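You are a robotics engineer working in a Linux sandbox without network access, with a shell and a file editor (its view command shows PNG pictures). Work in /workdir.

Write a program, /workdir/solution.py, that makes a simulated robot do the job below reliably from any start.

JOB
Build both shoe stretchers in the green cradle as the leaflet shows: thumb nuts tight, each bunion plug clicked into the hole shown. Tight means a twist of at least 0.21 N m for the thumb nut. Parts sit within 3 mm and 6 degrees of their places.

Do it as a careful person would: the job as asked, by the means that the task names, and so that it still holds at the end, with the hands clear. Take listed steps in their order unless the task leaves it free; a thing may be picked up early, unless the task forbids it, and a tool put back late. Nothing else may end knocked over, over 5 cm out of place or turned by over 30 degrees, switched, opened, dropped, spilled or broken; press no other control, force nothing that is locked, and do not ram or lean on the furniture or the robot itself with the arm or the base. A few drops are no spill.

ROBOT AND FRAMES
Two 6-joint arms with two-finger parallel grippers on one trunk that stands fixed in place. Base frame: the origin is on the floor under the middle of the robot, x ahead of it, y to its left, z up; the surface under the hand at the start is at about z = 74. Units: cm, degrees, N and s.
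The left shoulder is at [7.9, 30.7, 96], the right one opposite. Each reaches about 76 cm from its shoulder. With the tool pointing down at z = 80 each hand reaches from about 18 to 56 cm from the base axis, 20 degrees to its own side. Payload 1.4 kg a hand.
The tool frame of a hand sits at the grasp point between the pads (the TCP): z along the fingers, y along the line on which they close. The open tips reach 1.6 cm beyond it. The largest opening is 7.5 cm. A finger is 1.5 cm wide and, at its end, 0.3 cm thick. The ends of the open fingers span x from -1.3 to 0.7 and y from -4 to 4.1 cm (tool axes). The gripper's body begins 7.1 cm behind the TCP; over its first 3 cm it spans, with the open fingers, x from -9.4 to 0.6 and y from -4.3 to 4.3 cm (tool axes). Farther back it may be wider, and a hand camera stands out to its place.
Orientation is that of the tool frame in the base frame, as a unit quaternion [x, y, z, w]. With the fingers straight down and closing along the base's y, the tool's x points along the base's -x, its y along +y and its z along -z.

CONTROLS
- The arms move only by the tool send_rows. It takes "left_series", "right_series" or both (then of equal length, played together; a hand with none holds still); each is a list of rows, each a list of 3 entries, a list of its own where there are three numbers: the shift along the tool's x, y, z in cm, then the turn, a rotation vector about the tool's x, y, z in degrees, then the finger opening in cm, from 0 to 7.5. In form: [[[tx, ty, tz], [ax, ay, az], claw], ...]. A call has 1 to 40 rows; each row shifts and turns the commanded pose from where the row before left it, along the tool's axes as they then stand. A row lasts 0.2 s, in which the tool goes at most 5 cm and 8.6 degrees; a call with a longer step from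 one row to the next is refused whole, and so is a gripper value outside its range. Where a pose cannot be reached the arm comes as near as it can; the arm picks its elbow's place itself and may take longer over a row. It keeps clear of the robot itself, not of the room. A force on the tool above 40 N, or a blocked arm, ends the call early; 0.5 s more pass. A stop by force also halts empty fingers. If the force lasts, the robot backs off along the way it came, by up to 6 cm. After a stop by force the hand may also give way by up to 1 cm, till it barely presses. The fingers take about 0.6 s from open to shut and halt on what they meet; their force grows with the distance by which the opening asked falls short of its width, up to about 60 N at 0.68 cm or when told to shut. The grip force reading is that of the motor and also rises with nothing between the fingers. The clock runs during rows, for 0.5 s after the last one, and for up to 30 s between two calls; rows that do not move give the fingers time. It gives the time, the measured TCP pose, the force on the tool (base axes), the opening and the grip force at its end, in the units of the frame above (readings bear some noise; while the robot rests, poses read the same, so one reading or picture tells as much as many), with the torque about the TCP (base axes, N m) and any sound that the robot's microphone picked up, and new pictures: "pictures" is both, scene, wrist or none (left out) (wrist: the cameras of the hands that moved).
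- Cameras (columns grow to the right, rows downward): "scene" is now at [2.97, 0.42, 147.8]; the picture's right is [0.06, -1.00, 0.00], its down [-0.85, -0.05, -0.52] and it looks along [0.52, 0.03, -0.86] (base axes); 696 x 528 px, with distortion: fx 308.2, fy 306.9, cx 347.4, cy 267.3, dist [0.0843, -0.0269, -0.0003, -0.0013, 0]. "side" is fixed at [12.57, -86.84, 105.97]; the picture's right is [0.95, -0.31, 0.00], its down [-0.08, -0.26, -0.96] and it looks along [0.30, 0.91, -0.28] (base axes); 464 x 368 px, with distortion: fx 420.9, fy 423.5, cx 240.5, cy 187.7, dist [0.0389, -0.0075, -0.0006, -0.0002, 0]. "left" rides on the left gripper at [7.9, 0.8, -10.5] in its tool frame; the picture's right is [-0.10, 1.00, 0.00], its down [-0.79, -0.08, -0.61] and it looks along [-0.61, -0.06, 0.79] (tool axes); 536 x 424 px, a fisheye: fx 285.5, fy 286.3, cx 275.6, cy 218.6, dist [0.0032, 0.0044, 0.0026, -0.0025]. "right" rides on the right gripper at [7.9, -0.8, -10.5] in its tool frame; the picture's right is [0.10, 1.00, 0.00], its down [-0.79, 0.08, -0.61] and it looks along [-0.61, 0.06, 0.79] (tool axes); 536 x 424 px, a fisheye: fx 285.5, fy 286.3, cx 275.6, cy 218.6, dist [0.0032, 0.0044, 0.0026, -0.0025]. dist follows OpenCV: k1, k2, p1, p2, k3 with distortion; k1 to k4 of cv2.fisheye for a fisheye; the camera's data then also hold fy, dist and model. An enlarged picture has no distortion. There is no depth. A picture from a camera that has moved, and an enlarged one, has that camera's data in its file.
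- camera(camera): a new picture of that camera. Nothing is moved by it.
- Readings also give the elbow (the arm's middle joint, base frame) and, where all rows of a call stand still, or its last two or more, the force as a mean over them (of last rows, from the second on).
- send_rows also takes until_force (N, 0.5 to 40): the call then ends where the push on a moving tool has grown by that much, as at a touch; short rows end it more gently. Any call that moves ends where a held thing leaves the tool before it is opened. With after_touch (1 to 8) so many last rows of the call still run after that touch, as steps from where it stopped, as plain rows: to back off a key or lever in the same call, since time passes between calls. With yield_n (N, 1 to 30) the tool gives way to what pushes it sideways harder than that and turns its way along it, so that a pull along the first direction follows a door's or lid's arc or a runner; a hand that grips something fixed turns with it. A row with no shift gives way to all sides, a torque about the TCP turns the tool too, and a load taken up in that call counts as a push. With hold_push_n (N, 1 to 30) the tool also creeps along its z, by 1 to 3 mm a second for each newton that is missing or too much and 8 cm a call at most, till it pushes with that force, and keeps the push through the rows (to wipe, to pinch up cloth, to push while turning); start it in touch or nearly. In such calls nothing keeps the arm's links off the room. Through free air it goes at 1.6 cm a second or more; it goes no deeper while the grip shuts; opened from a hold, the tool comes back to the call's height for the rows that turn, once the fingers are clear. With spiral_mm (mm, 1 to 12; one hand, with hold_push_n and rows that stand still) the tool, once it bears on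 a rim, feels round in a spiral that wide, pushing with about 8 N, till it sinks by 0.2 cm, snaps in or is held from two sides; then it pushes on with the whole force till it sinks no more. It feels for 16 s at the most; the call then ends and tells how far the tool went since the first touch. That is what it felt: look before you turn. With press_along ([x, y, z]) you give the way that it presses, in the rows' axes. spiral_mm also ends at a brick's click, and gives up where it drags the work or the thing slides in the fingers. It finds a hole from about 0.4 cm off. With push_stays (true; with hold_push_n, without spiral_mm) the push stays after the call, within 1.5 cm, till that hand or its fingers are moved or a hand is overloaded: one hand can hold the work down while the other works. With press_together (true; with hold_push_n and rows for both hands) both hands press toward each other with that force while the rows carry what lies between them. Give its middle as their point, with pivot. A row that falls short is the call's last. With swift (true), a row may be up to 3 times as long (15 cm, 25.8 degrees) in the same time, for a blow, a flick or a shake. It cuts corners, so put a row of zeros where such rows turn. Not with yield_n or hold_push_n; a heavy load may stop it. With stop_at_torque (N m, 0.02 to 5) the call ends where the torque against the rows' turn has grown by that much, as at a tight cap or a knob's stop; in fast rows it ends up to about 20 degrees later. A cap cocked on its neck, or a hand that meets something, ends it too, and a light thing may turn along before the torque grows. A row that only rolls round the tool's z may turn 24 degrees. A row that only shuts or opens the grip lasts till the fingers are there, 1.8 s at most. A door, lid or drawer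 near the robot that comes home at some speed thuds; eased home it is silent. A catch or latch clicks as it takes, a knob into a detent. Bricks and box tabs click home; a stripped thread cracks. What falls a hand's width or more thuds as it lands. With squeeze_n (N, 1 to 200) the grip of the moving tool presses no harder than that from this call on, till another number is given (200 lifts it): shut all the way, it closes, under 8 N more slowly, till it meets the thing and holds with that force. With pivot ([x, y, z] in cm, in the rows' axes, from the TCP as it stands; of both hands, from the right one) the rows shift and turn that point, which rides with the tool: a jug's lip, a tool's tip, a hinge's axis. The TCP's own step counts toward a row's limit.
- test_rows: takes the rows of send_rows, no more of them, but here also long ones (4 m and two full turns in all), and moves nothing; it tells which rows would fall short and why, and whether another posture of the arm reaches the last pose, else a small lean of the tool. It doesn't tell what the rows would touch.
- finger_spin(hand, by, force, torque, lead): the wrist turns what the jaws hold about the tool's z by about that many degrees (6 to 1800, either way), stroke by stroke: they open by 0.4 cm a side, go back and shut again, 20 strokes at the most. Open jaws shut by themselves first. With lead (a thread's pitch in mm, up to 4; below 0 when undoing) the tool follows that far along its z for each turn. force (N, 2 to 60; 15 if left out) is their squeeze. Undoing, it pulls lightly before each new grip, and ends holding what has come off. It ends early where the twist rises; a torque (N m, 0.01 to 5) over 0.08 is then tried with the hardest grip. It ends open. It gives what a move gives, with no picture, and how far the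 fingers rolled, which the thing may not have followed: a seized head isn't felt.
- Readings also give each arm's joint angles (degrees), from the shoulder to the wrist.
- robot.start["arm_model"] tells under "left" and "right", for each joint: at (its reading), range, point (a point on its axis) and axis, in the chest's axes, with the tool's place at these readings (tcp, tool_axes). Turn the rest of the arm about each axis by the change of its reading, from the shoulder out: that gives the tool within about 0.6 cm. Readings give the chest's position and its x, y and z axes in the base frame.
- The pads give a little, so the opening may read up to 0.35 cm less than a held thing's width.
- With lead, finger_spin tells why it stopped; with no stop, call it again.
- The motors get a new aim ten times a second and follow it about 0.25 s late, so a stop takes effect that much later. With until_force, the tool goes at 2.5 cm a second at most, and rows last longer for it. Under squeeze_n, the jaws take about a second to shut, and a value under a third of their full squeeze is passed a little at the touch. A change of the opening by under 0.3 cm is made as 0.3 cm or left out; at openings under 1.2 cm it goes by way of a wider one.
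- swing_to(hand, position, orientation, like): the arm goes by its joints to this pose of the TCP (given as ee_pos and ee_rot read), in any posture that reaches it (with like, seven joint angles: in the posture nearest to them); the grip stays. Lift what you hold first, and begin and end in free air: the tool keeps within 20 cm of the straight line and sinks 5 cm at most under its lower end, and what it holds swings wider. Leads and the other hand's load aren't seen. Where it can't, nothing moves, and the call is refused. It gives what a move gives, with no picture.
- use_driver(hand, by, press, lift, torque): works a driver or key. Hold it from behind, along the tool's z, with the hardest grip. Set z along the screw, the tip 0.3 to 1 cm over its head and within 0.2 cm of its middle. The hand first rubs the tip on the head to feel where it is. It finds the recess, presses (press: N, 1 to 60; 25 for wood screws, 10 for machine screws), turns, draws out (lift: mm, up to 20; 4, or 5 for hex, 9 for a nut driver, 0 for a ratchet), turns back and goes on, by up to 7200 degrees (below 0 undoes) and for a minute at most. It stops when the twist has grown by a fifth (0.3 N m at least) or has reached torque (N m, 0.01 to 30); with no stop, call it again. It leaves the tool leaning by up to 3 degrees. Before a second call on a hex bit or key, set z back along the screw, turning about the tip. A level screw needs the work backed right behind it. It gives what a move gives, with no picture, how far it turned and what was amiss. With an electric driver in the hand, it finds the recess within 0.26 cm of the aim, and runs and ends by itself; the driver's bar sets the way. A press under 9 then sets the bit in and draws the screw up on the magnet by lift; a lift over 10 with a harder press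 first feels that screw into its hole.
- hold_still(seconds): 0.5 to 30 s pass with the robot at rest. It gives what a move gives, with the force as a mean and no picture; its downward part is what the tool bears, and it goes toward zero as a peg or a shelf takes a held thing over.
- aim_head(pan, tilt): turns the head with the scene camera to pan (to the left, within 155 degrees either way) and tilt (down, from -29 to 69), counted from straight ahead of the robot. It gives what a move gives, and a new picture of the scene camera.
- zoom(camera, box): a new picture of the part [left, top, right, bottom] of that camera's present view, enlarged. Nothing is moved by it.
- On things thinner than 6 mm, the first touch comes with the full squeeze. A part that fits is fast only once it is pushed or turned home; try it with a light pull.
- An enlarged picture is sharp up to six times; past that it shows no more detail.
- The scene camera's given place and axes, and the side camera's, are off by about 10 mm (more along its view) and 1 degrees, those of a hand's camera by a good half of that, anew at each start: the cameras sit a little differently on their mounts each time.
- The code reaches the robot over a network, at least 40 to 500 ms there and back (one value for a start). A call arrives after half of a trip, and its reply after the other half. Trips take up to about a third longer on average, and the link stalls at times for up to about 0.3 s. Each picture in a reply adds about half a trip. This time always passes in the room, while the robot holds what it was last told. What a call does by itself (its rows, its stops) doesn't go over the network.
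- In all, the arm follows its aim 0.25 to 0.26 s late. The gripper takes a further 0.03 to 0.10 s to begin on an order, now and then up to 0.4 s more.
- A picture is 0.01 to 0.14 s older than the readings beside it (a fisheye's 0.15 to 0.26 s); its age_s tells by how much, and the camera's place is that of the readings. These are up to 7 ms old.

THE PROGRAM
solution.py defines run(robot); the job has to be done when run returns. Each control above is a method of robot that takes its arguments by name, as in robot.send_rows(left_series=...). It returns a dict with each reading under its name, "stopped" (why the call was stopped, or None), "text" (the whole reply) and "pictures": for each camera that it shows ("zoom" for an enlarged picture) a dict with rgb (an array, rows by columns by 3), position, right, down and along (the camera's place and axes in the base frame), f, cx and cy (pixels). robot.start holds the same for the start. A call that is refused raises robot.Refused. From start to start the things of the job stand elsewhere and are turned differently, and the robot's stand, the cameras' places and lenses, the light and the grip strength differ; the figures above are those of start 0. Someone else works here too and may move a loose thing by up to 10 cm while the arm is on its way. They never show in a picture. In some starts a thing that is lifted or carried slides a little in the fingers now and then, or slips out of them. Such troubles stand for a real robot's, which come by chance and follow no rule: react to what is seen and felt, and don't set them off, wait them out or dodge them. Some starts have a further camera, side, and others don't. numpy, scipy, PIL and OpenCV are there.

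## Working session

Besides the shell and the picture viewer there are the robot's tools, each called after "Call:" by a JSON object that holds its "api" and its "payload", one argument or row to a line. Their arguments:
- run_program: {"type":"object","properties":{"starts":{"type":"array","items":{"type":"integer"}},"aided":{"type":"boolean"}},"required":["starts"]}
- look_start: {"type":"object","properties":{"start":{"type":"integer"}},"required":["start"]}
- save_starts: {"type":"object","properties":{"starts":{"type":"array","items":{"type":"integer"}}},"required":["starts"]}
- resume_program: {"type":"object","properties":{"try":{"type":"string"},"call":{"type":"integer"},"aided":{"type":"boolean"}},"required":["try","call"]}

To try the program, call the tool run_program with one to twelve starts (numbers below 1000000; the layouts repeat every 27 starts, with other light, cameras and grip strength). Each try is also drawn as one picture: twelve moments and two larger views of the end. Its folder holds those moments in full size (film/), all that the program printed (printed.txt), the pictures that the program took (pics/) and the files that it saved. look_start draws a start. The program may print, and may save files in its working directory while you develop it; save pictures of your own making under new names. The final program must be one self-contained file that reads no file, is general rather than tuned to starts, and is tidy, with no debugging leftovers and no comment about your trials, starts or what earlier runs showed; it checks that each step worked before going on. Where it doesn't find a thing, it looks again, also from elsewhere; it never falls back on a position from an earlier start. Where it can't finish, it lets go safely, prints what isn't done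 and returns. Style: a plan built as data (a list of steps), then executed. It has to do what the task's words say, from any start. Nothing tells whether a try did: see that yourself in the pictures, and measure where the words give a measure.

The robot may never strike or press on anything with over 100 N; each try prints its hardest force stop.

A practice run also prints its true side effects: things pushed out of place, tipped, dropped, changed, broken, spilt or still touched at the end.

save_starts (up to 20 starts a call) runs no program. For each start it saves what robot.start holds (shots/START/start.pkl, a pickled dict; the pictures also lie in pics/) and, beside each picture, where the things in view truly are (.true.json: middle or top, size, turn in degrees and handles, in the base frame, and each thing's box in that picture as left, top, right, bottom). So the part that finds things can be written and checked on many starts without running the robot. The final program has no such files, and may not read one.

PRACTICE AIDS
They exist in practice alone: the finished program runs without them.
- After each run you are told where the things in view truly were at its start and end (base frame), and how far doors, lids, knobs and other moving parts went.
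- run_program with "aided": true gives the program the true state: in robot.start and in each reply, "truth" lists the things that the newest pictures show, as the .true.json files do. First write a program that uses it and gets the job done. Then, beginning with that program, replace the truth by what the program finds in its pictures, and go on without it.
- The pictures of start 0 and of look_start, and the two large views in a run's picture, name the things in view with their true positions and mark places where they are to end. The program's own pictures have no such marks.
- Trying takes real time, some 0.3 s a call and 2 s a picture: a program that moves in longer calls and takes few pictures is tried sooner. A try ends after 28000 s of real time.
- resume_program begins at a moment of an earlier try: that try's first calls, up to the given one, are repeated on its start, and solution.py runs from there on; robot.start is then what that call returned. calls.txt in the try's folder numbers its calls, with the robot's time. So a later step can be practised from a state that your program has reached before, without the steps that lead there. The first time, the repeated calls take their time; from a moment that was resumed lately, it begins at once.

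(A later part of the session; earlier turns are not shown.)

```bash
cd /workdir && cat p/10_geometry.py p/20_shapes.py p/30_vision.py
```

```text
"""Builds the two shoe stretchers of the leaflet in the green cradle.

All poses are 4x4 matrices in the bench frame: its origin lies on the board under the middle of the
cradle, x points away from the robot and z up. Lengths are in cm. A twist is a small shift and
rotation vector, in bench axes, about the origin of the thing that it moves.
"""
from collections import Counter, namedtuple
from functools import partial

import cv2
import numpy as np
from scipy.spatial import ConvexHull
from scipy.spatial.transform import Rotation

DEG = np.pi / 180
X, Y, Z = np.eye(3)
DOWN = np.diag([-1., 1, -1])        # the tool's axes when it points straight down
RANDOM = np.random.default_rng(0)


class Trouble(Exception):
    """A move or a check did not work out."""


# ---------------------------------------------------------------------------------- geometry

def unit(v):
    return v / (np.linalg.norm(v, axis=-1, keepdims=True) + 1e-12)


def turn(vector):
    return Rotation.from_rotvec(vector).as_matrix()


def rotvec(R):
    return Rotation.from_matrix(R).as_rotvec()


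def pose(R=np.eye(3), p=np.zeros(3)):
    R, p = np.asarray(R, float), np.asarray(p, float)
    T = np.zeros(np.broadcast_shapes(R.shape[:-2], p.shape[:-1]) + (4, 4))
    T[..., :3, :3], T[..., :3, 3], T[..., 3, 3] = R, p, 1
    return T


def shift(x, y, z):
    return pose(p=[x, y, z])


def inverse(T):
    R = np.swapaxes(T[..., :3, :3], -1, -2)
    return pose(R, -(R @ T[..., :3, 3:])[..., 0])


def apply(T, points):
    return np.asarray(points, float) @ T[:3, :3].T + T[:3, 3]


def nudge(T, twist):
    return pose(turn(twist[3:]) @ T[:3, :3], T[:3, 3] + twist[:3])


def between(A, B):
    """The twist that takes pose A to pose B."""
    return np.r_[B[:3, 3] - A[:3, 3], rotvec(B[:3, :3] @ A[:3, :3].T)]


def carry(source, point):
    """The matrix that turns a twist about the point source into the same motion about another point."""
    A = np.eye(6)
    A[:3, 3:] = np.cross(point - source, np.eye(3))
    return A


def pointing(direction, to=Z):
    """The least rotation that makes a direction point another way, or straight up."""
    axis = np.cross(direction, to)
    angle = np.arctan2(np.linalg.norm(axis), direction @ to)
    return turn(angle * (unit(axis) if np.linalg.norm(axis) > 1e-6 else X))


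def spins(step):
    return turn(np.arange(0, 360, step)[:, None] * DEG * Z)


def doubt(across, up, lean, yaw):
    """The covariance of a pose, from its spreads in cm and degrees."""
    return np.diag(np.r_[across, across, up, lean * DEG, lean * DEG, yaw * DEG] ** 2)


# ---------------------------------------------------------------------------------- shapes

DECK, TABLE, LANE = 1.4, -0.87, 6.2
TOE_HOLES = [(-5.04, 3.6), (-2.44, 3.1), (0.16, 2.68), (1.86, 2.68), (3.56, 2.68)]
HOLE_LINE = 0.48


class Shape:
    """The edges of a thing, to lay over pictures, and its convex pieces, which hide and obstruct."""

    def __init__(self, step=0.06):
        self.corners, self.edges, self.pieces, self.step = np.zeros((0, 3)), [], [], step

    def loft(self, rings, material, splits=()):
        G = np.array(rings, float)
        count, n, first = len(G), G.shape[1], len(self.corners)
        self.corners = np.vstack([self.corners, G.reshape(-1, 3)])
        H = np.roll(G, -1, 1)
        normals, middles = unit(np.cross(H[1:] - G[:-1], G[1:] - H[:-1])), (G[1:] + G[:-1]) / 2
        normals *= np.sign((normals * (middles - middles.mean(1, keepdims=True))).sum())
        caps = [unit(np.cross(G[i], H[i]).sum(0)) for i in (0, -1)]
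        caps = [np.tile(c * np.sign(c @ (G[i].mean(0) - G.mean((0, 1)))), (1, n, 1)) for c, i in zip(caps, (0, -1))]
        faces = np.concatenate([caps[0], normals, caps[1]])
        for i in range(count):
            for j in range(n):
                a = first + i * n
                self.edges.append((a + j, a + (j + 1) % n, faces[i, j], faces[i + 1, j], material, False))
                if i < count - 1:
                    self.edges.append((a + j, a + n + j, normals[i, j - 1], normals[i, j], material, False))
        cuts = [0, *splits, count - 1]
        self.pieces += [G[a:b + 1].reshape(-1, 3) for a, b in zip(cuts, cuts[1:])]
        return self

    def box(self, x0, x1, y0, y1, z0, z1, material):
        return self.loft([[(x0, y0, z), (x1, y0, z), (x1, y1, z), (x0, y1, z)] for z in (z0, z1)], material)

    def turned(self, at, profile, material, axis=2, n=20):
        angles = np.arange(n) * 2 * np.pi / n
        circle = np.c_[np.cos(angles), np.sin(angles), np.zeros(n)] * 2 / (1 + np.cos(np.pi / n))
        return self.loft([at + np.roll(r * circle + h * Z, (axis + 1) % 3, 1) for r, h in profile], material)

    def patch(self, rim, facing):
        """A dark flat patch on the surface."""
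        rim, first = np.array(rim, float), len(self.corners)
        self.corners = np.vstack([self.corners, rim])
        for j in range(len(rim)):
            k = (j + 1) % len(rim)
            self.edges.append((first + j, first + k, facing, unit(rim[j] + rim[k] - 2 * rim.mean(0)), 'hole', True))
        return self

    def hole(self, at, radius, slope=0., up=1.):
        angles = np.arange(16) * np.pi / 8
        rim = at + 1.01 * radius * np.c_[np.cos(angles), np.sin(angles), slope * np.cos(angles)]
        return self.patch(rim, up * unit(np.array([-slope, 0, 1.])))

    def done(self):
        a, b, face1, face2, material, flat = map(np.array, zip(*self.edges))
        along = self.corners[b] - self.corners[a]
        counts = np.maximum(1, np.round(np.linalg.norm(along, axis=1) / self.step)).astype(int)
        counts[(face1 * face2).sum(1) > 0.99999] = 0
        e = np.repeat(np.arange(len(a)), counts)
        self.tangents = along[e] / counts[e, None]
        order = np.arange(len(e)) - np.repeat(np.cumsum(counts) - counts, counts) + 0.5
        self.points = self.corners[a[e]] + self.tangents * order[:, None]
        self.face1, self.face2, self.material, self.flat = face1[e], face2[e], material[e], flat[e]
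        self.sharp = (self.face1 * self.face2).sum(1) < 0.5
        self.outward = np.where(self.flat[:, None], self.face2, self.face1 + self.face2)
        self.middle = (self.corners.min(0) + self.corners.max(0)) / 2
        self.radius = np.linalg.norm(self.corners - self.middle, axis=1).max()
        self.solids = []
        for piece in self.pieces:
            planes = ConvexHull(piece).equations
            planes = planes[np.unique(np.round(planes, 3), axis=0, return_index=True)[1]]
            centre = (piece.max(0) + piece.min(0)) / 2
            self.solids.append((planes, centre, np.linalg.norm(piece - centre, axis=1).max()))
        return self

    def hides(self, eye, points, grow):
        """Which points have this shape between them and the eye, all in the shape's own frame."""
        hidden, rays = np.zeros(len(points), bool), points - eye
        squares = (rays * rays).sum(1)
        for planes, centre, radius in self.solids:
            nearest = eye + np.clip(rays @ (centre - eye) / squares, 0, 1)[:, None] * rays
            i = np.flatnonzero((((nearest - centre) ** 2).sum(1) < (radius + grow + 0.05) ** 2) & ~hidden)
            if len(i):
                rate = rays[i] @ planes[:, :3].T
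                rate[np.abs(rate) < 1e-9] = 1e-9
                t = (grow - planes[:, :3] @ eye - planes[:, 3]) / rate
                hidden[i] = np.where(rate < 0, t, 0).max(1).clip(0) < np.where(rate > 0, t, 1).min(1).clip(None, 1)
        return hidden

    def distance(self, points):
        """A lower bound on the distance of each point from the shape, below zero inside it."""
        return np.min([(points @ planes[:, :3].T + planes[:, 3]).max(-1) for planes, _, _ in self.solids], 0)


def bench_shape():
    s = Shape(0.1).box(-15.4, 15.4, -11.93, 11.93, 0, DECK - 0.03, 'green')
    s.box(-17.86, 17.84, -43.85, 43.85, TABLE + 0.05, 0, 'board')
    for side in (1, -1):
        y, foot = side * LANE, DECK - 0.03
        for k in (1, -1):
            s.box(5.03, 11., *sorted([y + k * 2.9, y + k * 3.32]), foot, DECK + 0.48, 'rail')
            s.box(-10.81, -6.09, *sorted([y + k * 1.91, y + k * 2.27]), foot, DECK + 0.55, 'rail')
            s.box(*sorted([-8.45 + k * 2., -8.45 + k * 2.36]), y - 1.91, y + 1.91, foot, DECK + 0.55, 'rail')
        s.box(-11.45, 11.45, side * 40.46 - 1.4, side * 40.46 + 1.4, 0, 1.31, 'rack')
        for x in (-9, -3, 3, 9):
            s.hole([x, side * 40.46, 1.31], 0.33)
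    return s.done()


def leaflet_shape():
    """The sheet lies in its own xy plane, with x running up from its foot."""
    s = Shape(0.2).box(0, 30.1, -20.6, 20.6, -0.2, 0, 'rail')
    for rim in ([(8.13, -7.07), (8.13, -12.43), (1.13, -12.45), (1.13, -7.05)],
                [(24.97, 16.19), (24.01, 11.73), (18.95, 13.7), (20.11, 18.41)],
                [(9., 11.7), (7.4, 6.2), (1.4, 8.8), (3., 14.4)]):
        s.patch([(x, y, 0) for x, y in rim], Z)
    return s.done()


def spindle_shape():
    s = Shape().box(3.06, 11.95, -2.77, 2.77, 0, 0.6, 'metal').box(2.65, 4.7, -0.62, 0.62, 0, 2.3, 'metal')
    s.box(-10.27, -6.63, -1.75, 1.75, 0, 2.2, 'metal')
    pins = [(x, k * 2.12, 0.6, top) for x, top in ((6.2, 3.8), (10.5, 3.4)) for k in (1, -1)]
    for x, y, foot, top in pins + [(-9.4, 0, 2.2, 6.4), (-7.3, 0, 2.2, 4.)]:
        s.turned([x, y, 0], [(0.29, foot), (0.29, top - 0.15), (0.2, top)], 'pin')
    s.turned(1.4 * Z, [(0.33, -13.), (0.33, 2.65)], 'rod', axis=0)
    return s.turned(1.4 * Z, [(0.78, -14.98), (1.24, -14.7), (1.24, -13.31), (0.78, -13.02)], 'black', axis=0).done()


def toe_shape(side, wood):
    rings = []
    for x, y, z in [(-6.65, 1.36, 3.6), (-3.65, 1.56, 3.6), (-1.43, 1.77, 2.68), (1.5, 1.77, 2.68),
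                    (3.5, 1.6, 2.68), (5., 1.08, 2.68), (6., 0.36, 2.25), (6.65, -0.91, 1.83)]:
        r = 0.5 if x > 6.5 else 0.88
        bend = [(x, y - r + r * np.cos(a), z - r + r * np.sin(a)) for a in np.linspace(0, np.pi / 2, 5)]
        rings.append([(x, -1.8, 0), (x, y, 0), *bend, (x, -1.8, z)])
    s = Shape().loft(np.array(rings) * [1, side, 1], wood, splits=[2])
    for i, (x, z) in enumerate(TOE_HOLES):
        s.hole([x, -HOLE_LINE * side, z], 0.32, slope=-0.414 * (i == 1))
    return s.done()


def heel_shape(wood):
    rings, r = [], 0.52
    for d, z in [(0, 0)] + [(r - r * np.cos(a), 2.8 - r + r * np.sin(a)) for a in np.linspace(0, np.pi / 2, 4)]:
        back = [(-0.49 - (2.6 - d) * np.cos(a), (2.69 - d) * np.sin(a), z) for a in np.linspace(-90, 90, 17) * DEG]
        rings.append([(3.21, d - 2.7, z), *back, (3.21, 2.7 - d, z)])
    return Shape().loft(rings, wood).hole([0, 0, 2.8], 0.34).hole([2.1, 0, 2.8], 0.34).done()


def nut_shape():
    s = Shape().turned([0, 0, 0], [(1.39, -0.36), (1.39, 0.74), (1.27, 0.9)], 'brass', n=32)
    s.turned([0, 0, 0], [(0.77, -0.9), (0.77, -0.36)], 'brass')
    return s.hole([0, 0, 0.9], 0.32).hole([0, 0, -0.9], 0.32, up=-1.).done()


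def plug_shape(r, material):
    """The origin lies under the head, where the stem begins."""
    s = Shape(0.04).turned([0, 0, 0], [(r, 0), (r, 0.84), (0.72 * r, 1.26), (0.2 * r, 1.4)], material, n=28)
    return s.turned([0, 0, 0], [(0.17, -0.8), (0.26, -0.65), (0.26, 0)], material, n=14).done()


FINGERTIPS = np.array([0.2, 0, 1.6])
FINGER_RINGS = [(1.6, -0.22, 0.6, 0.03, 0.23), (1.5, -0.34, 0.7, 0, 0.29), (-1.05, -2.5, 0.7, 0, 0.73),
                (-3.6, -5.3, 0.7, 0.2, 1.78), (-4.8, -8.9, 0.7, 0.3, 2.28), (-5.8, -8.9, 0.7, 0.4, 2.45)]


def finger_shape(side):
    """In the tool's axes, with the pad at y = 0."""
    rings = [[(x0, y0, z), (x1, y0, z), (x1, y1, z), (x0, y1, z)] for z, x0, x1, y0, y1 in FINGER_RINGS]
    return Shape().loft(np.array(rings) * [1, side, 1], 'finger', splits=[2, 3]).done()


BENCH, LEAFLET = bench_shape(), leaflet_shape()
FINGERS = {side: finger_shape(side) for side in (1, -1)}
PALM = Shape(0.5).box(-9.4, 0.8, -5.2, 5.2, -10., -5.8, 'finger').done()


# ---------------------------------------------------------------------------------- vision

# How an outline of each material shows: weights on the step, from outside to inside, of
# log(R/G), log(G/B) and log brightness, and on the size of the brightness step whatever its sign.
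CONTRAST = {
    'green': (-4, 0, 0, 0), 'board': (0, 5, 0, 0), 'metal': (2.5, -5, 0, 1), 'pin': (2, -4, 0, 1.5),
    'rod': (2, -3, 0, 0), 'cedar': (4, 0, 0, 0.5), 'beech': (2, 2, 0, 2.5), 'rack': (4, 0, -1, 0.5),
    'blue': (-1.2, -1.2, 0, 0), 'black': (0, -1, -1.3, 0), 'brass': (1, 2.5, 0, 0.3), 'hole': (0, 0, -2, 0),
    'rail': (0, 0, 0, 2.5), 'crease': (0, 0, 0, 2.5), 'finger': (0, 0, -1.3, 0),
}
PIXEL_NOISE = 2.
Outline = namedtuple('Outline', 'points pixels normals materials')


def tones(rgb):
    f = np.log(rgb + 8)
    return np.stack([f[..., 0] - f[..., 1], f[..., 1] - f[..., 2], f.mean(-1)], -1)


def sample(image, pixels):
    pixels = pixels.astype(np.float32)
    return cv2.remap(image, pixels[..., 0], pixels[..., 1], cv2.INTER_LINEAR, borderMode=cv2.BORDER_REPLICATE)


class Body:
    """A shape at a pose that is known within a covariance."""

    def __init__(self, shape, T, cov=None, grow=-0.02):
        self.shape, self.T, self.cov, self.grow = shape, T, cov, grow
        self.match, self.shown = 0., 0


class View:
    """A picture, the pose of its camera and the parts of the hand that are in it."""

    def __init__(self, picture, to_bench=np.eye(4), scale=1.):
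        u, _, v = np.linalg.svd(np.array([picture['right'], picture['down'], picture['along']], float).T)
        self.T = to_bench @ pose(u @ v, picture['position'])
        self.focal = np.array([picture['f'], picture.get('fy', picture['f'])]) * scale
        self.centre = (np.array([picture['cx'], picture['cy']]) + 0.5) * scale - 0.5
        self.model, self.dist = picture.get('model'), picture.get('dist')
        rgb = cv2.resize(np.asarray(picture['rgb'], np.float32), None, fx=scale, fy=scale, interpolation=cv2.INTER_AREA)
        self.rgb = cv2.GaussianBlur(rgb, (0, 0), 0.6)
        self.hand = []

    def project(self, points):
        P = (points - self.T[:3, 3]) @ self.T[:3, :3]
        x, y, z, k = P[..., 0], P[..., 1], P[..., 2], self.dist
        if self.model == 'fisheye':
            r = np.hypot(x, y) + 1e-9
            t = np.minimum(np.arctan2(r, z), 1.7)
            s = t * t
            scale = t * (1 + s * (k[0] + s * (k[1] + s * (k[2] + s * k[3])))) / r
            return np.stack([x * scale, y * scale], -1) * self.focal + self.centre
        x, y = x / np.maximum(z, 0.1), y / np.maximum(z, 0.1)
        if self.model == 'radial':
            s = np.minimum(x * x + y * y, 2.2)
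            g = 1 + s * (k[0] + s * (k[1] + s * k[4]))
            x, y = (x * g + 2 * k[2] * x * y + k[3] * (s + 2 * x * x), y * g + k[2] * (s + 2 * y * y) + 2 * k[3] * x * y)
        return np.stack([x, y], -1) * self.focal + self.centre

    def inside(self, pixels):
        ok = ((pixels > 3) & (pixels < np.array(self.rgb.shape[1::-1]) - 4)).all(-1)
        return ok & (np.linalg.norm(pixels - self.centre, axis=-1) < 285) if self.model == 'fisheye' else ok

    def box(self, points):
        """The least part of the picture that holds these points and has the picture's proportions."""
        pixels, size = self.project(points), np.array(self.rgb.shape[1::-1], float)
        low, high = np.clip(pixels.min(0), 0, size), np.clip(pixels.max(0), 0, size)
        half = size * np.clip(((high - low) / size).max(), 0.2, 0.7) / 2
        middle = np.clip((low + high) / 2, half, size - half)
        return [int(v) for v in np.r_[middle - half, middle + half]]

    def clear(self, points, bodies):
        """Which points are hidden neither by the bodies nor by the hand."""
        ok = np.ones(len(points), bool)
        for body in [*self.hand, *bodies]:
            N = inverse(body.T)
            ok[ok] = ~body.shape.hides(apply(N, self.T[:3, 3]), apply(N, points[ok]), body.grow)
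        return ok

    def outline(self, body):
        """The edge points of a body that face the camera, a few pixels apart."""
        s, R = body.shape, body.T[:3, :3]
        rays = apply(inverse(body.T), self.T[:3, 3]) - s.points
        front1, front2 = np.einsum('ij,ij->i', rays, s.face1) > 0, np.einsum('ij,ij->i', rays, s.face2) > 0
        rim = (front1 != front2) | s.flat
        i = np.flatnonzero(np.where(s.flat, front1, rim | (front1 & front2 & s.sharp)))
        points = apply(body.T, s.points[i])
        pixels = self.project(points)
        along = self.project(points + s.tangents[i] @ R.T) - pixels
        ok = self.inside(pixels)
        run = np.cumsum(ok * np.minimum((1 + s.flat[i]) * np.linalg.norm(along, axis=1) / 3, 1))
        ok &= np.diff(np.floor(run), prepend=0) > 0
        i, points, pixels, along = i[ok], points[ok], pixels[ok], along[ok]
        normals = unit(np.c_[-along[:, 1], along[:, 0]])
        normals[((self.project(points + 0.01 * s.outward[i] @ R.T) - pixels) * normals).sum(1) < 0] *= -1
        return Outline(points, pixels, normals, np.where(rim[i], s.material[i], 'crease'))

    def edges(self, line, reach):
        """Along each normal of an outline: the offsets of the likeliest edges and how well they suit."""
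        steps = np.arange(-reach - 3, reach + 4)
        rays = line.pixels[:, None] + steps[:, None] * line.normals[:, None]
        aside = (line.normals[:, ::-1] * [-1, 1])[:, None]
        profile = sum(sample(self.rgb, rays + k * aside) for k in (-1, 0, 1)) / 3
        slope = np.linalg.norm(profile[:, 2:] - profile[:, :-2], axis=2)
        before, here, after = slope[:, 1:-3], slope[:, 2:-2], slope[:, 3:-1]
        F = tones(profile)
        step = (F[:, :-6] + F[:, 1:-5] - F[:, 5:-1] - F[:, 6:]) / 2
        weights = np.array([CONTRAST[m] for m in line.materials])
        suit = (step * weights[:, None, :3]).sum(2) + np.abs(step[..., 2]) * weights[:, 3:]
        suit = np.where((here > before) & (here >= after), np.clip(suit - 0.1, 0, 1) * here / (here + 8), 0)
        offsets = steps[3:-3] + 0.5 * (after - before) / np.maximum(2 * here - before - after, 1e-6)
        best = np.argsort(-suit, 1)[:, :4]
        return np.take_along_axis(offsets, best, 1), np.take_along_axis(suit, best, 1)

    def gradient(self, line):
        """How far each point moves along its normal, in pixels, for a shift along each bench axis."""
        return np.stack([((self.project(line.points + 1e-3 * e) - line.pixels) * line.normals).sum(1) * 1e3
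                         for e in (X, Y, Z)], 1)


def search(J, offsets, suit, reach):
    """The parameters, each of unit spread, that lay the most outline points on edges."""
    pick = RANDOM.permutation(len(J))[:250]
    J, offsets, suit = J[pick], offsets[pick], suit[pick]
    grid, n = np.arange(-reach - 1, reach + 1.1, 0.5), J.shape[1]
    mean, best, spread = np.zeros(n), np.zeros(n), np.eye(n)
    for width in np.geomspace(max(reach / 6, 1.2), 1, 6):
        table = (suit[:, None] * np.exp(-0.5 * ((grid[:, None] - offsets[:, None]) / width) ** 2)).max(2)
        table[:, [0, -1]] = 0
        tries = np.vstack([best, mean + RANDOM.standard_normal((600, n)) @ spread.T])
        at = np.clip(np.round((tries @ J.T + reach + 1) * 2), 0, len(grid) - 1).astype(int)
        score = table[np.arange(len(J)), at].sum(1) * 60 / max(len(J), 60) - 0.25 * (tries ** 2).sum(1)
        top = tries[np.argsort(-score)[:25]]
        best, mean = top[0], (top.mean(0) + top[0]) / 2
        spread = np.linalg.cholesky(1.5 * np.cov(top.T) + 1e-3 * np.eye(n))
    return best


def root(cov):
    values, vectors = np.linalg.eigh(cov)
    return vectors * np.sqrt(np.maximum(values, 0))


def align(views, bodies, others=(), eye=None, held=None):
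    """Moves the bodies, within their covariances, till their outlines lie on the edges in the views.

    The others only hide things. The eye is a body that carries the camera, the hand and the held
    body along; it is moved as well. Sets each body's cov, match (0 to 1) and shown (points in view).
    """
    movers = [b for b in (*bodies, eye) if b is not None and b.cov is not None]
    blocks = {b: slice(6 * i, 6 * i + 6) for i, b in enumerate(movers)}
    priors = {b: (b.T, root(b.cov)) for b in movers}
    riders = [(r, inverse(eye.T) @ r.T) for v in views for r in (v, *v.hand, held) if r] if eye else []
    z = np.zeros(6 * len(movers))

    def place():
        for b, (T, spread) in priors.items():
            b.T = nudge(T, spread @ z[blocks[b]])
        for rider, T in riders:
            rider.T = nudge(eye.T @ T, priors[held][1] @ z[blocks[held]]) if rider is held else eye.T @ T

    def measure(chosen, span):
        rows = []
        for view in views:
            lines = [view.outline(b) for b in chosen]
            ok = view.clear(np.vstack([line.points for line in lines]), [*bodies, *others])
            for b, line, keep in zip(chosen, lines, np.split(ok, np.cumsum([len(line.points) for line in lines]))):
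                if keep.sum() >= 4:
                    line = Outline(*[column[keep] for column in line])
                    g, J = view.gradient(line), np.zeros((keep.sum(), len(z)))
                    for mover, sign in ((b, 1), (None if b is held else eye, -1)):
                        if mover in blocks:
                            lever = np.cross(line.points - mover.T[:3, 3], g)
                            J[:, blocks[mover]] = sign * np.c_[g, lever] @ priors[mover][1]
                    rows.append((b, view, line, J))
        if not rows:
            return None
        J = np.vstack([row[3] for row in rows])
        reach = 4 if span is None else int(np.clip(3 * np.percentile(np.linalg.norm(J[:, span], axis=1), 80) + 2, 4, 50))
        offsets, suit = map(np.vstack, zip(*[view.edges(line, reach) for _, view, line, _ in rows]))
        return J, offsets, suit, reach, np.concatenate([[bodies.index(row[0])] * len(row[3]) for row in rows])

    vague = [b for b in bodies if b.cov is not None and b.cov[0, 0] + b.cov[1, 1] > 0.12 ** 2]
    for mover in [eye] * (eye is not None) + vague:
        chosen = [b for b in bodies if b is not held and b not in vague] if mover is eye else [mover]
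        for scale in (1., 0.3):
            seen = measure(chosen, blocks[mover]) if chosen else None
            if seen is None or seen[3] <= 4:
                break
            J, offsets, suit, reach, _ = seen
            z[blocks[mover]] += scale * search(scale * J[:, blocks[mover]], offsets, suit, reach)
            place()
            if reach < 12:
                break
    info, weight, owner = np.eye(len(z)), np.zeros(0), np.zeros(0)
    for widths in ((2.5, 2, 1.5, 1.2), (1.2, 1, 1, 1)):
        seen = measure(bodies, None)
        if seen is None:
            break
        J, offsets, suit, _, owner = seen
        dz = np.zeros(len(z))
        for width in widths:
            votes = suit * np.exp(-0.5 * ((offsets - (J @ dz)[:, None]) / width) ** 2)
            total = votes.sum(1)
            aim, weight = (votes * offsets).sum(1) / (total + 1e-12), total / (total + 0.15)
            info = J.T @ (J * weight[:, None]) / PIXEL_NOISE ** 2 + np.eye(len(z))
            dz = np.linalg.solve(info, J.T @ (weight * aim) / PIXEL_NOISE ** 2 - z)
        z += dz
        place()
    posterior = np.linalg.inv(info)
    for b, (_, spread) in priors.items():
        b.cov = spread @ posterior[blocks[b], blocks[b]] @ spread.T
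    for i, b in enumerate(bodies):
        b.shown = int((owner == i).sum())
        b.match = weight[owner == i].mean() if b.shown else 0.
```

```bash
cd /workdir && cat p/40_arm.py p/50_kinds.py
```

```text
# ---------------------------------------------------------------------------------- arms

JOINTS = [0, 1, 3, 4, 5, 6]
PLAY = np.array([0.22, 0.09, 0.07, 0.06, 0.09, 0.09]) * DEG      # half the backlash of each joint
FRICTION = np.array([0.27, 0.65, 0.55, 0.45, 0.4, 0.4]) * DEG    # how far each joint trails its aim
SCATTER = np.array([0.1, 0.3, 0.3, 0.17, 0.13, 0.12]) * DEG      # how far off it ends a small move
STIFFNESS = np.array([8000, 8000, 8000, 1000, 1000, 1000])       # N cm for each radian
# Spreads of the errors of an arm: its foot, joint zeros, sag, joint scales, backlash, the links,
# the camera's mount, and what is left over near one posture, at the joints and at the tool.
FLAWS = np.r_[[1.] * 3, [1. * DEG] * 3, [1.7 * DEG] * 6, [0.5 * DEG] * 6, [0.6 * DEG] * 6, [0.05 * DEG] * 6,
              [0.15 * DEG] * 15, [0.5] * 3, [0.5 * DEG] * 3, [0.07 * DEG] * 6, [0.05] * 3, [0.12 * DEG] * 3]


class Chain:
    """The geometry of one arm, as its motors count it."""

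    def __init__(self, model, chest):
        self.q0, self.limits = np.array(model['at'])[JOINTS] * DEG, np.array(model['range'])[JOINTS] * DEG
        self.points = apply(chest, np.array(model['point'])[JOINTS])
        self.axes = unit(np.array(model['axis'])[JOINTS]) @ chest[:3, :3].T
        u, _, v = np.linalg.svd(np.array(model['tool_axes']).T)
        self.T0 = chest @ pose(u @ v, model['tcp'])
        foot, shoulder, elbow, wrist, across, roll = self.points
        crossing = roll + self.axes[5] * ((across - roll) @ self.axes[5])
        self.crossing = apply(inverse(self.T0), crossing)
        self.shoulder = np.hypot(*(shoulder - foot)[:2]), shoulder[2]
        self.links = np.linalg.norm(elbow - shoulder), np.linalg.norm(wrist - elbow)
        self.wrist = np.linalg.norm(crossing - wrist)
        self.zero, self.signs = np.zeros(6), np.ones(6)
        self.signs = np.sign(self.solve(self.forward(self.q0 + 0.01)[0]) - self.solve(self.T0))
        self.zero = self.q0 - self.solve(self.T0)

    def forward(self, q):
        """The tool's pose, its Jacobian and the frames of the links, each with its origin on its joint."""
        T, links = np.eye(4), []
        for R, point in zip(turn(self.axes * (q - self.q0)[:, None]), self.points):
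            T = T @ pose(R, point - R @ point)
            links.append(pose(T[:3, :3], apply(T, point)))
        links, T = np.array(links), T @ self.T0
        axes = (links[:, :3, :3] @ self.axes[..., None])[..., 0]
        return T, np.vstack([np.cross(axes, T[:3, 3] - links[:, :3, 3]).T, axes.T]), links

    def solve(self, T):
        """Joint angles for any array of poses; the elbow comes out straight where they are too far."""
        x, a = T[..., :3, 0], T[..., :3, 2]
        W = T[..., :3, :3] @ self.crossing + T[..., :3, 3]
        dx, dy = W[..., 0] - self.points[0, 0], W[..., 1] - self.points[0, 1]
        bearing = np.arctan2(dy, dx)
        c, s = np.cos(bearing), np.sin(bearing)
        pitch = np.arctan2(a[..., 0] * c + a[..., 1] * s, -a[..., 2])
        cp, sp = np.cos(pitch), np.sin(pitch)
        ahead = np.stack([c * cp, s * cp, sp], -1)
        roll = np.arctan2((x * np.cross(a, ahead)).sum(-1), -(x * ahead).sum(-1))
        r = np.hypot(dx, dy) - self.shoulder[0] - self.wrist * sp
        h = W[..., 2] - self.shoulder[1] + self.wrist * cp
        upper, lower = self.links
        bend = np.arccos(np.clip((r * r + h * h - upper ** 2 - lower ** 2) / (2 * upper * lower), -1, 1))
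        rise = np.arctan2(h, r) + np.arctan2(lower * np.sin(bend), upper + lower * np.cos(bend))
        side = np.arcsin(np.clip(a[..., 1] * c - a[..., 0] * s, -1, 1))
        return np.stack([-bearing, -rise, bend, rise - bend - pitch, side, roll], -1) * self.signs + self.zero

    def slack(self, q):
        """How well, in degrees, the joints keep from their ends and the elbow from being straight."""
        ends = np.minimum(q - self.limits[:, 0], self.limits[:, 1] - q).min(-1) / DEG
        return np.min([2 * ends + 24, 8 * ends - 14, (q[..., 2] - self.zero[2]) / DEG], 0)


class Arm:
    """One arm. It learns from pictures where its tool truly is, and leads its joints against their friction."""

    def __init__(self, robot, name):
        self.robot, self.name, self.side, self.to_bench = robot, name, 1 if name == 'left' else -1, np.eye(4)
        self.chain = self.geometry()
        self.flaws, self.cov = np.zeros(len(FLAWS)), np.diag(FLAWS ** 2)
        self.q, self.play = self.chain.q0, np.zeros(6)
        self.bias, self.friction = np.zeros(6), FRICTION.copy()
        self.aim = self.commanded = self.held = None
        self.claw, self.snaps = 7.5, 0
        self.read(robot.start)
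        self.camera = inverse(self.read_pose) @ View(robot.start['pictures'][name]).T
        self.mount, self.mount_cov, self.seeming = np.eye(4), doubt(0.45, 0.45, 0.5, 0.5), np.eye(4)

    def geometry(self):
        start = self.robot.start
        chest = pose(np.array(start['chest axes']).T, start['chest position'])
        return Chain(start['arm_model'][self.name], self.to_bench @ chest)

    def refer_to(self, to_bench):
        self.to_bench, self.aim = to_bench, None
        self.chain = self.geometry()

    def read(self, reply, path=()):
        """Takes over the readings of a reply; the path tells from which side each joint came."""
        self.reply, self.width = reply, reply[self.name + '_gripper_width']
        R = Rotation.from_quat(reply[self.name + '_ee_rot']).as_matrix()
        self.read_pose = self.to_bench @ pose(R, reply[self.name + '_ee_pos'])
        q = np.array(reply[self.name + '_joint angles'])[JOINTS] * DEG
        T, J, _ = self.chain.forward(q)
        weights = np.r_[[0.04 * DEG / 0.015] * 3, [1.] * 3] ** 2
        q = q + np.linalg.solve(J.T @ (J * weights[:, None]) + np.eye(6), J.T @ (weights * between(T, self.read_pose)))
        steps = np.diff([self.q, *path, q], axis=0)
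        if len(path):
            steps = np.vstack([steps[:-2], steps[-2:].sum(0)]) if len(path) == 1 else steps[:-1]
        for step in steps:
            self.play = np.clip(self.play - step / PLAY, -1, 1)
        moved = np.linalg.norm(q - self.q)
        keep = np.r_[np.ones(len(FLAWS) - 12), [np.exp(-moved / (3 * DEG))] * 6, [np.exp(-moved / (25 * DEG))] * 6]
        self.flaws = self.flaws * keep
        self.cov = self.cov * np.outer(keep, keep) + np.diag((1 - keep ** 2) * FLAWS ** 2)
        self.q = q

    def model(self, q, play):
        """The true pose of the tool at these motor angles, its Jacobian, and how the flaws bear on it."""
        T, J, links = self.chain.forward(q)
        T = T @ self.mount
        lever = np.cross(T[:3, 3] - 10 * T[:3, 2] - links[:, :3, 3], -Z) / 30
        tilts = [carry(L[:3, 3], T[:3, 3])[:, 3:] @ L[:3, :3] for L in links[:5]]
        effect = np.hstack([carry(links[0, :3, 3], T[:3, 3]), J, J * (lever * J[3:].T).sum(1), J * (q - self.chain.q0),
                            J * play, *tilts, np.kron(np.eye(2), T[:3, :3]), J, np.eye(6)])
        return nudge(T, effect @ self.flaws + J @ (PLAY * play)), J, effect

    def tool(self):
        return self.model(self.q, self.play)[0]

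    def tool_cov(self):
        effect = self.model(self.q, self.play)[2]
        return effect @ self.cov @ effect.T

    def learn(self, T, cov):
        """Takes in that the tool was seen at T, within cov."""
        expected, _, effect = self.model(self.q, self.play)
        prior = effect @ self.cov @ effect.T
        gain = self.cov @ effect.T @ np.linalg.inv(prior)
        self.cov = self.cov - gain @ (prior - cov) @ gain.T
        for _ in range(3):
            self.flaws = self.flaws + gain @ between(self.tool(), T)

    def rough_joints(self, tools):
        """Nearly the joint angles for an array of true tool poses."""
        foot, tip = shift(*self.chain.points[0]), self.mount @ nudge(np.eye(4), self.flaws[-18:-12])
        return self.chain.solve(foot @ inverse(nudge(foot, self.flaws[:6])) @ tools @ inverse(tip)) - self.flaws[6:12]

    def joints(self, T, play=np.zeros(6)):
        """The motor angles that bring the tool truly to T."""
        q = self.rough_joints(T)
        for _ in range(10):
            if self.chain.slack(q) < -20:
                break
            now, J, _ = self.model(q, play)
            step = np.linalg.solve(J, between(now, T))
            q = q + step * min(1, 0.2 / (np.abs(step).max() + 1e-9))
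            if np.abs(step).max() < 1e-4 and self.chain.slack(q) > 0:
                return q
        raise Trouble(f'the {self.name} arm does not reach that far')

    def reset(self):
        """Sets the commanded pose afresh to where the arm stands, which takes any push off it."""
        self.aim = self.q + self.bias
        self.commanded = self.chain.forward(self.aim)[0]
        T = inverse(self.to_bench) @ self.commanded
        self.read(self.robot.swing_to(hand=self.name, position=T[:3, 3].tolist(), like=np.insert(self.aim / DEG, 2, 0).tolist(),
                                      orientation=Rotation.from_matrix(T[:3, :3]).as_quat().tolist()))

    def send(self, aims, claw=None, path=(), **options):
        """Commands these motor angles, one for each row. Returns why the call was stopped, if it was."""
        self.claw = self.claw if claw is None else float(np.clip(claw, 0, 7.5))
        rows = []
        for aim in aims:
            first, goal = self.aim, self.chain.forward(aim)[0]
            step = between(self.commanded, goal)
            parts = int(max(np.linalg.norm(step[:3]) / 4.5, np.linalg.norm(step[3:]) / (8 * DEG))) + 1
            for k in range(1, parts + 1):
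                after = goal if k == parts else self.chain.forward(first + (aim - first) * k / parts)[0]
                row = inverse(self.commanded) @ after
                slide, twist = np.round([row[:3, 3], rotvec(row[:3, :3]) / DEG], 2)     # as finely as the robot takes them
                rows.append([slide.tolist(), twist.tolist(), self.claw])
                self.commanded = self.commanded @ pose(turn(twist * DEG), slide)
            self.aim = aim
        self.aim = None
        for k in range(0, len(rows), 40):
            reply = self.robot.send_rows(**{self.name + '_series': rows[k:k + 40]}, **options)
            self.snaps += 'snap' in reply['text']
            if reply['stopped']:
                self.read(reply)
                return reply['stopped']
        self.aim = aims[-1]
        self.read(reply, path)

    def follow(self, path, claw=None, free=True):
        """Takes the links through these joint angles, each motor leading by its friction and backlash.

        From a move through free air the arm also learns how much lead it needs.
        """
        if self.aim is None:
            self.reset()
        before, last, aims = self.q, self.q + PLAY * self.play, []
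        way, aim = np.zeros(6), self.aim
        for q in path:
            moving = np.abs(q - last) > 0.04 * DEG
            way, last = np.where(moving, np.sign(q - last), way), np.where(moving, q, last)
            aim = np.where(way != 0, q + self.bias + way * (self.friction + PLAY), aim)
            aims.append(aim)
        stopped = self.send([*aims, aim], claw, path)
        if stopped:
            raise Trouble(f'the {self.name} arm stopped: {stopped}')
        if free and np.abs(self.aim - self.q - self.bias).max() > 2.4 * DEG:
            self.aim = None
        if not free or self.aim is None:
            return
        surprise = np.clip(self.aim - self.q - self.bias - way * self.friction, -DEG, DEG) * np.abs(way)
        stuck = (self.q - before) * way < 0.03 * DEG if len(path) == 1 else np.zeros(6, bool)
        surprise = np.where(stuck, way * np.maximum(surprise * way, 0.2 * DEG), surprise)
        self.bias = np.clip(self.bias + 0.35 * surprise, -2.5 * DEG, 2.5 * DEG)
        self.friction = np.clip(self.friction + 0.25 * surprise * way, 0.5 * FRICTION, 2 * FRICTION)

    def line(self, A, B, step=1.5):
        """Joint angles along the straight way from one tool pose to another."""
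        twist = between(A, B)
        count = int(max(np.linalg.norm(twist[:3]) / step, np.linalg.norm(twist[3:]) / (6 * DEG))) + 1
        return [self.joints(nudge(A, twist * k / count)) for k in range(1, count + 1)]

    def move(self, T, claw=None, step=1.5, free=True):
        self.follow(self.line(self.tool(), T, step), claw, free)

    def settle(self, T, seats, height):
        """Holds the hand so far over T that sinking brings the seats, points in the tool frame, exactly there.

        Each joint that moves adds its own scatter, so only those are moved that are worth it. The joints
        of the wrist stick on small steps, so they take a run-up, from the side that lifts the seats.
        """
        subsets = [np.flatnonzero([k >> j & 1 for j in range(6)]) for k in range(1, 64)]
        for tried in range(10):
            now, J, _ = self.model(self.q, self.play)
            maps = [carry(now[:3, 3], seat)[:3] for seat in apply(now, seats)]
            rise = np.mean(maps, 0)[2]
            landed = np.eye(6) - np.outer(J[:, 1], rise) / (rise @ J[:, 1])
            W = np.vstack([*[m[:2] @ landed / (0.055 * len(maps) ** 0.5) for m in maps],
                           landed[3:] / ([[1.6], [1.6], [1 + 5 * T[2, 2] ** 2]] * np.array(DEG)), rise / 0.4])
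            miss, A = W @ between(now, T), W @ J
            miss[-1] += height / 0.4
            if miss @ miss < 1.2 + 0.15 * tried:
                return
            noise, options = (A ** 2).sum(0) * SCATTER ** 2, []
            for some in subsets:
                step = np.zeros(6)
                step[some] = np.linalg.solve(A[:, some].T @ A[:, some] + np.eye(len(some)) / (4 * DEG) ** 2, A[:, some].T @ miss)
                step[np.abs(step) < 0.045 * DEG] = 0
                if step.any():
                    options.append((((miss - A @ step) ** 2).sum() + 0.6 * noise[step != 0].sum(), step))
            if options:
                step = min(options, key=lambda option: option[0])[1]
                goal = self.q + PLAY * self.play + step
                run_up = np.where((step != 0) & (np.arange(6) > 2), np.sign(rise @ J) * 2.2 * DEG, 0)
                self.follow([goal + run_up] * 2 * int(run_up.any()) + [goal])

    def sink(self, depth, point):
        """Lowers a point of the tool frame by turning the shoulder alone, so that no other joint adds its scatter."""
        now, J, _ = self.model(self.q, self.play)
        rate = carry(now[:3, 3], apply(now, point))[2] @ J[:, 1]
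        steps = np.linspace(0, -depth / rate, int(depth / 0.2) + 2)[1:]
        self.follow([self.q + PLAY * self.play + step * np.eye(6)[1] for step in steps], free=False)

    def push(self, force, point):
        """Bears straight down for a moment at a point of the tool frame.

        Each motor leads by just the torque that this takes, so that the hand neither slides nor turns.
        """
        if self.aim is None:
            self.reset()
        now, J, _ = self.model(self.q, self.play)
        lead = -force * carry(now[:3, 3], apply(now, point))[2] @ J / STIFFNESS
        return self.send([self.aim + share * lead for share in (0.15, 0.3, 0.5, 0.7, 0.85, 1, 1, 1, 0.7, 0.4, 0.15, 0, 0)])

    def bear(self, force):
        """Bears down by the robot's own force control, which pushes harder than the motors' lead but less straight."""
        if self.aim is None:
            self.reset()
        self.send([self.aim] * 15, hold_push_n=force, press_along=(-self.tool()[2, :3]).tolist())
        self.aim = None

    def grip(self, claw, squeeze=None, wait=1):
        """Opens or shuts the fingers while the arm stays where it is."""
        if self.aim is None:
            self.reset()
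        self.send([self.aim] * wait, claw, **({'squeeze_n': squeeze} if squeeze else {}))

    def picture(self, box=None):
        """A view from the hand's camera, posed by the arm's model."""
        if box:
            return self.pose_view(View(self.robot.zoom(camera=self.name, box=box)['pictures']['zoom'], scale=0.5))
        return self.pose_view(View(self.robot.camera(camera=self.name)['pictures'][self.name]))

    def fingers(self, tool):
        return [Body(shape, tool @ shift(0, side * self.width / 2, 0)) for side, shape in FINGERS.items()]

    def pose_view(self, view):
        tool = self.tool()
        view.T = tool @ inverse(self.mount) @ self.camera
        view.hand = [*self.fingers(tool @ self.seeming), Body(PALM, tool @ self.seeming)]
        for body in view.hand:
            body.grow = 0.12
        return view

    def find_mount(self, view):
        """Works out how the camera sits on the hand from where the fingers are in a view just taken."""
        view.T, view.hand = inverse(self.mount) @ self.camera, []
        eye = Body(None, view.T, self.mount_cov)
        align([view], self.fingers(np.eye(4)), eye=eye)
        self.mount, self.mount_cov = self.camera @ inverse(eye.T), eye.cov + doubt(0.03, 0.03, 0.05, 0.05)
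        self.pose_view(view)

    def lengthen(self, by):
        """Takes in that the fingers reach so much farther than they seem to, along the camera's line of sight."""
        sight = FINGERTIPS - (inverse(self.mount) @ self.camera)[:3, 3]
        step = pose(p=sight * by / sight[2] + 0.1 * X)
        self.mount, self.seeming = self.mount @ step, inverse(step)

# ---------------------------------------------------------------------------------- the parts and the hand

def hand_points():
    """Points on the left hand: place in the tool frame, side of the finger that carries it (or 0), and coarseness."""
    rings, rows = np.array(FINGER_RINGS), []
    for z in (1.58, 1.45, 1., 0.5, 0., -0.5, -1.05, -1.8, -2.7, -3.6, -4.2, -4.8, -5.8):
        x0, x1, y0, y1 = [np.interp(-z, -rings[:, 0], rings[:, k]) for k in range(1, 5)]
        x0, x1, coarse = x0 - 0.17, x1 + 0.15, int(z < -1.1)
        xs = np.linspace(x0, x1, int((x1 - x0) / (0.5 + 0.7 * coarse)) + 2)
        rows += [(x, side * y, z, side, coarse) for side in (1, -1) for x, y in [(x0, y0), (x1, y0), *zip(xs, [y1] * len(xs))]]
    rim = [(x, y) for x in np.linspace(-9, 0.5, 7) for y in np.linspace(-4.4, 4.4, 7) if x in (-9, 0.5) or abs(y) > 4]
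    rows += [(x, y, z, 0, 2) for x, y in rim for z in (-6.6, -8.8)]
    rows += [(-4.4 + 3 * np.cos(a), 3 * np.sin(a), z, 0, 2) for a in np.arange(8) * np.pi / 4 for z in (-11, -14, -17, -20)]
    rows += [(x, 0.08 * x, -11.7, 0, 2) for x in np.arange(0, 8, 1.)]
    rows += [(x, y, z, 0, 2) for x, z in ((7.2, -11.3), (8.85, -10.), (10.2, -11.75), (8.5, -13.)) for y in (-0.2, 0.9, 2.)]
    rows = np.array(rows)
    return rows[:, :3], rows[:, 3:4] * Y / 2, rows[:, 4].astype(int)


def hand(opening, side=1):
    """The points of the left or the right hand in its tool frame, for any array of openings."""
    mirror = np.stack(np.broadcast_arrays(1, side, 1), -1)[..., None, :]
    return (HAND + HAND_SPREAD * np.asarray(opening)[..., None, None]) * mirror


HAND, HAND_SPREAD, HAND_GRAIN = hand_points()
PADS = [((0., 0, 0.7), 0.), ((0.15, 0, 1.15), 0.4), ((0.3, 0, 1.3), 1.), ((0.5, 0, 1.42), 6.5)]     # points to grip with, and their cost
Grip = namedtuple('Grip', 'tool middle width opening cost')


class Kind:
    """One sort of part: its shape and colour, and how it can lie, be held and be put in.

    rests: the part's directions that can point up, the usual one first; stages: those to put it down on.
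    holds: middle of the grip, closing axis, width, finger clearance and cost. The fingers may come from
    any side around the closing axis. seats: the points that must meet their counterparts; gap: how high
    over its place the part stays if they miss; slide: how high over it the hand may leave it to slide home.
    A round part is the same all round its z axis.
    """

    def __init__(self, name, shape, colour, rests, stages, holds, squeeze, seats, gap, anchor=None, round=False, slide=0.):
        self.name, self.shape, self.colour, self.squeeze, self.round = name, shape, colour, squeeze, round
        self.seats, self.gap, self.slide = np.array(seats, float), gap, slide
        self.rests, self.stages = [[pointing(unit(np.array(up, float))) for up in ups] for ups in (rests, stages)]
        self.anchor = shape.middle if anchor is None else np.array(anchor)
        self.hull = shape.points[np.unique(np.round(shape.points / 0.8), axis=0, return_index=True)[1]]
        self.grips = []
        for middle, axis, width, room, cost in holds:
            y = np.array(axis, float)
            start = unit(np.cross(np.cross(y, -Z), y)) if abs(y[2]) < 0.9 else X
            for sign in (1,) if round and abs(y[2]) < 0.9 else (1, -1):
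                for z in turn(np.arange(0, 360, 5)[:, None] * DEG * y) @ start:
                    for pad, shallow in PADS[:2 + 2 * round]:
                        tool = pose(np.c_[np.cross(sign * y, z), sign * y, z], middle) @ pose(p=-np.array(pad))
                        gaps = shape.distance(apply(tool, hand(width + 0.4)))
                        if gaps[HAND_GRAIN == 2].min() > 0.4 and (width > 0.6 or gaps.min() > 0.1):
                            self.grips.append(Grip(tool, np.array(middle), width, min(width + 2 * room, 7.5), cost + shallow))
        self.tools = np.array([g.tool for g in self.grips])

    def height(self, R):
        """How high the part's origin is over flat ground when it is turned by R."""
        return -(self.shape.corners @ R[2]).min()

    def alike(self, T, step=15):
        """All poses that cannot be told from T; a round part's first one has its y axis level."""
        if not self.round:
            return T[None]
        level = T @ pose(turn(np.arctan2(T[2, 1], T[2, 0]) * Z))
        return level @ pose(spins(step))

    def nearest(self, T, U):
        """Of the poses that cannot be told from T, the one that is turned most like U."""
        M = T[:3, :3].T @ U[:3, :3]
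        return T @ pose(turn(np.arctan2(M[1, 0] - M[0, 1], M[0, 0] + M[1, 1]) * Z)) if self.round else T


def tilts(*degrees):
    return [(np.sin(a * DEG), 0, np.cos(a * DEG)) for a in degrees]


def toe_kind(side, wood):
    holds = [((x, -0.015 * side, 1.5), Y, 3.57, 0.45, cost) for x, cost in ((-0.4, 0.), (1.2, 0.5))]
    holds.append(((-4.6, -0.15 * side, 2.5), Y, 3.32, 0.5, 2.))
    holds.append(((0.2, -0.4 * side, 1.34), Z, 2.68, 0.7, 2.))
    return Kind(f"{'left' if side > 0 else 'right'} {wood} toe half", toe_shape(side, wood), wood,
                [Z, Y, -Y, (-0.1, 0, -1)], [Z, side * Y], holds, 40,
                [(TOE_HOLES[i][0], -HOLE_LINE * side, 0) for i in (1, 3)], 3.2, slide=0.6)


def heel_kind(wood):
    holds = [((0.8, 0, 1.4), Y, 5.39, 0.8, 0.), ((0.05, 0, 1.4), X, 6.3, 0.6, 1.), ((0.9, 0, 1.4), Z, 2.8, 0.7, 2.)]
    return Kind(f'{wood} heel block', heel_shape(wood), wood, [Z, -Z, Y, -Y, -X], [Z, Y, -Y, -X], holds, 40,
                [(0, 0, 0), (2.1, 0, 0)], 4.2)


def plug_kind(name, r, colour, rests):
    holds = [((0, 0, 0.5), Y, 2 * r, 0.55, 0.), ((0, 0, 0.8), Y, 2 * r, 0.55, 0.2), ((0, 0, 0.3), Z, 2.2, 0.6, 3.),
             ((0, 0, -0.75), Y, 0.52, 0.9, 12.)]
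    return Kind(name, plug_shape(r, colour), colour, rests, tilts(90, 120), holds, 25, [(0, 0, -0.8)], 0.8, (0, 0, 0.62), True, 0.15)


SPINDLE = Kind('spindle', spindle_shape(), 'black', [Z, (0, 1, 0.3), (0, -1, 0.3), (0.14, 0, -1)], [Z],
               [((x, 0, 1.4), Y, 0.66, 1., cost) for x, cost in ((-1., 0.), (-3., 1.5), (1., 1.5))], 60,
               [(-8.45, 0, 0), (8., 0, 0)], 0.55, (-14, 0, 1.4))
TOES = {(wood, side): toe_kind(side, wood) for wood in ('beech', 'cedar') for side in (1, -1)}
HEELS = {wood: heel_kind(wood) for wood in ('beech', 'cedar')}
NUT = Kind('thumb nut', nut_shape(), 'brass', tilts(0, 41, 90, 180), [Z, X],
           [((0, 0, 0.2), Y, 2.78, 0.6, 0.), ((0, 0, 0), Z, 1.8, 0.6, 2.)], 30, [(0, 0, -0.9)], 1.4, (0, 0, 0.27), True, 0.5)
SMALL_PLUG = plug_kind('small bunion plug', 0.8, 'blue', tilts(90, 0, 52, 152, 180))
LARGE_PLUG = plug_kind('large bunion plug', 1.15, 'black', tilts(0, 39, 90, 160, 180))
```

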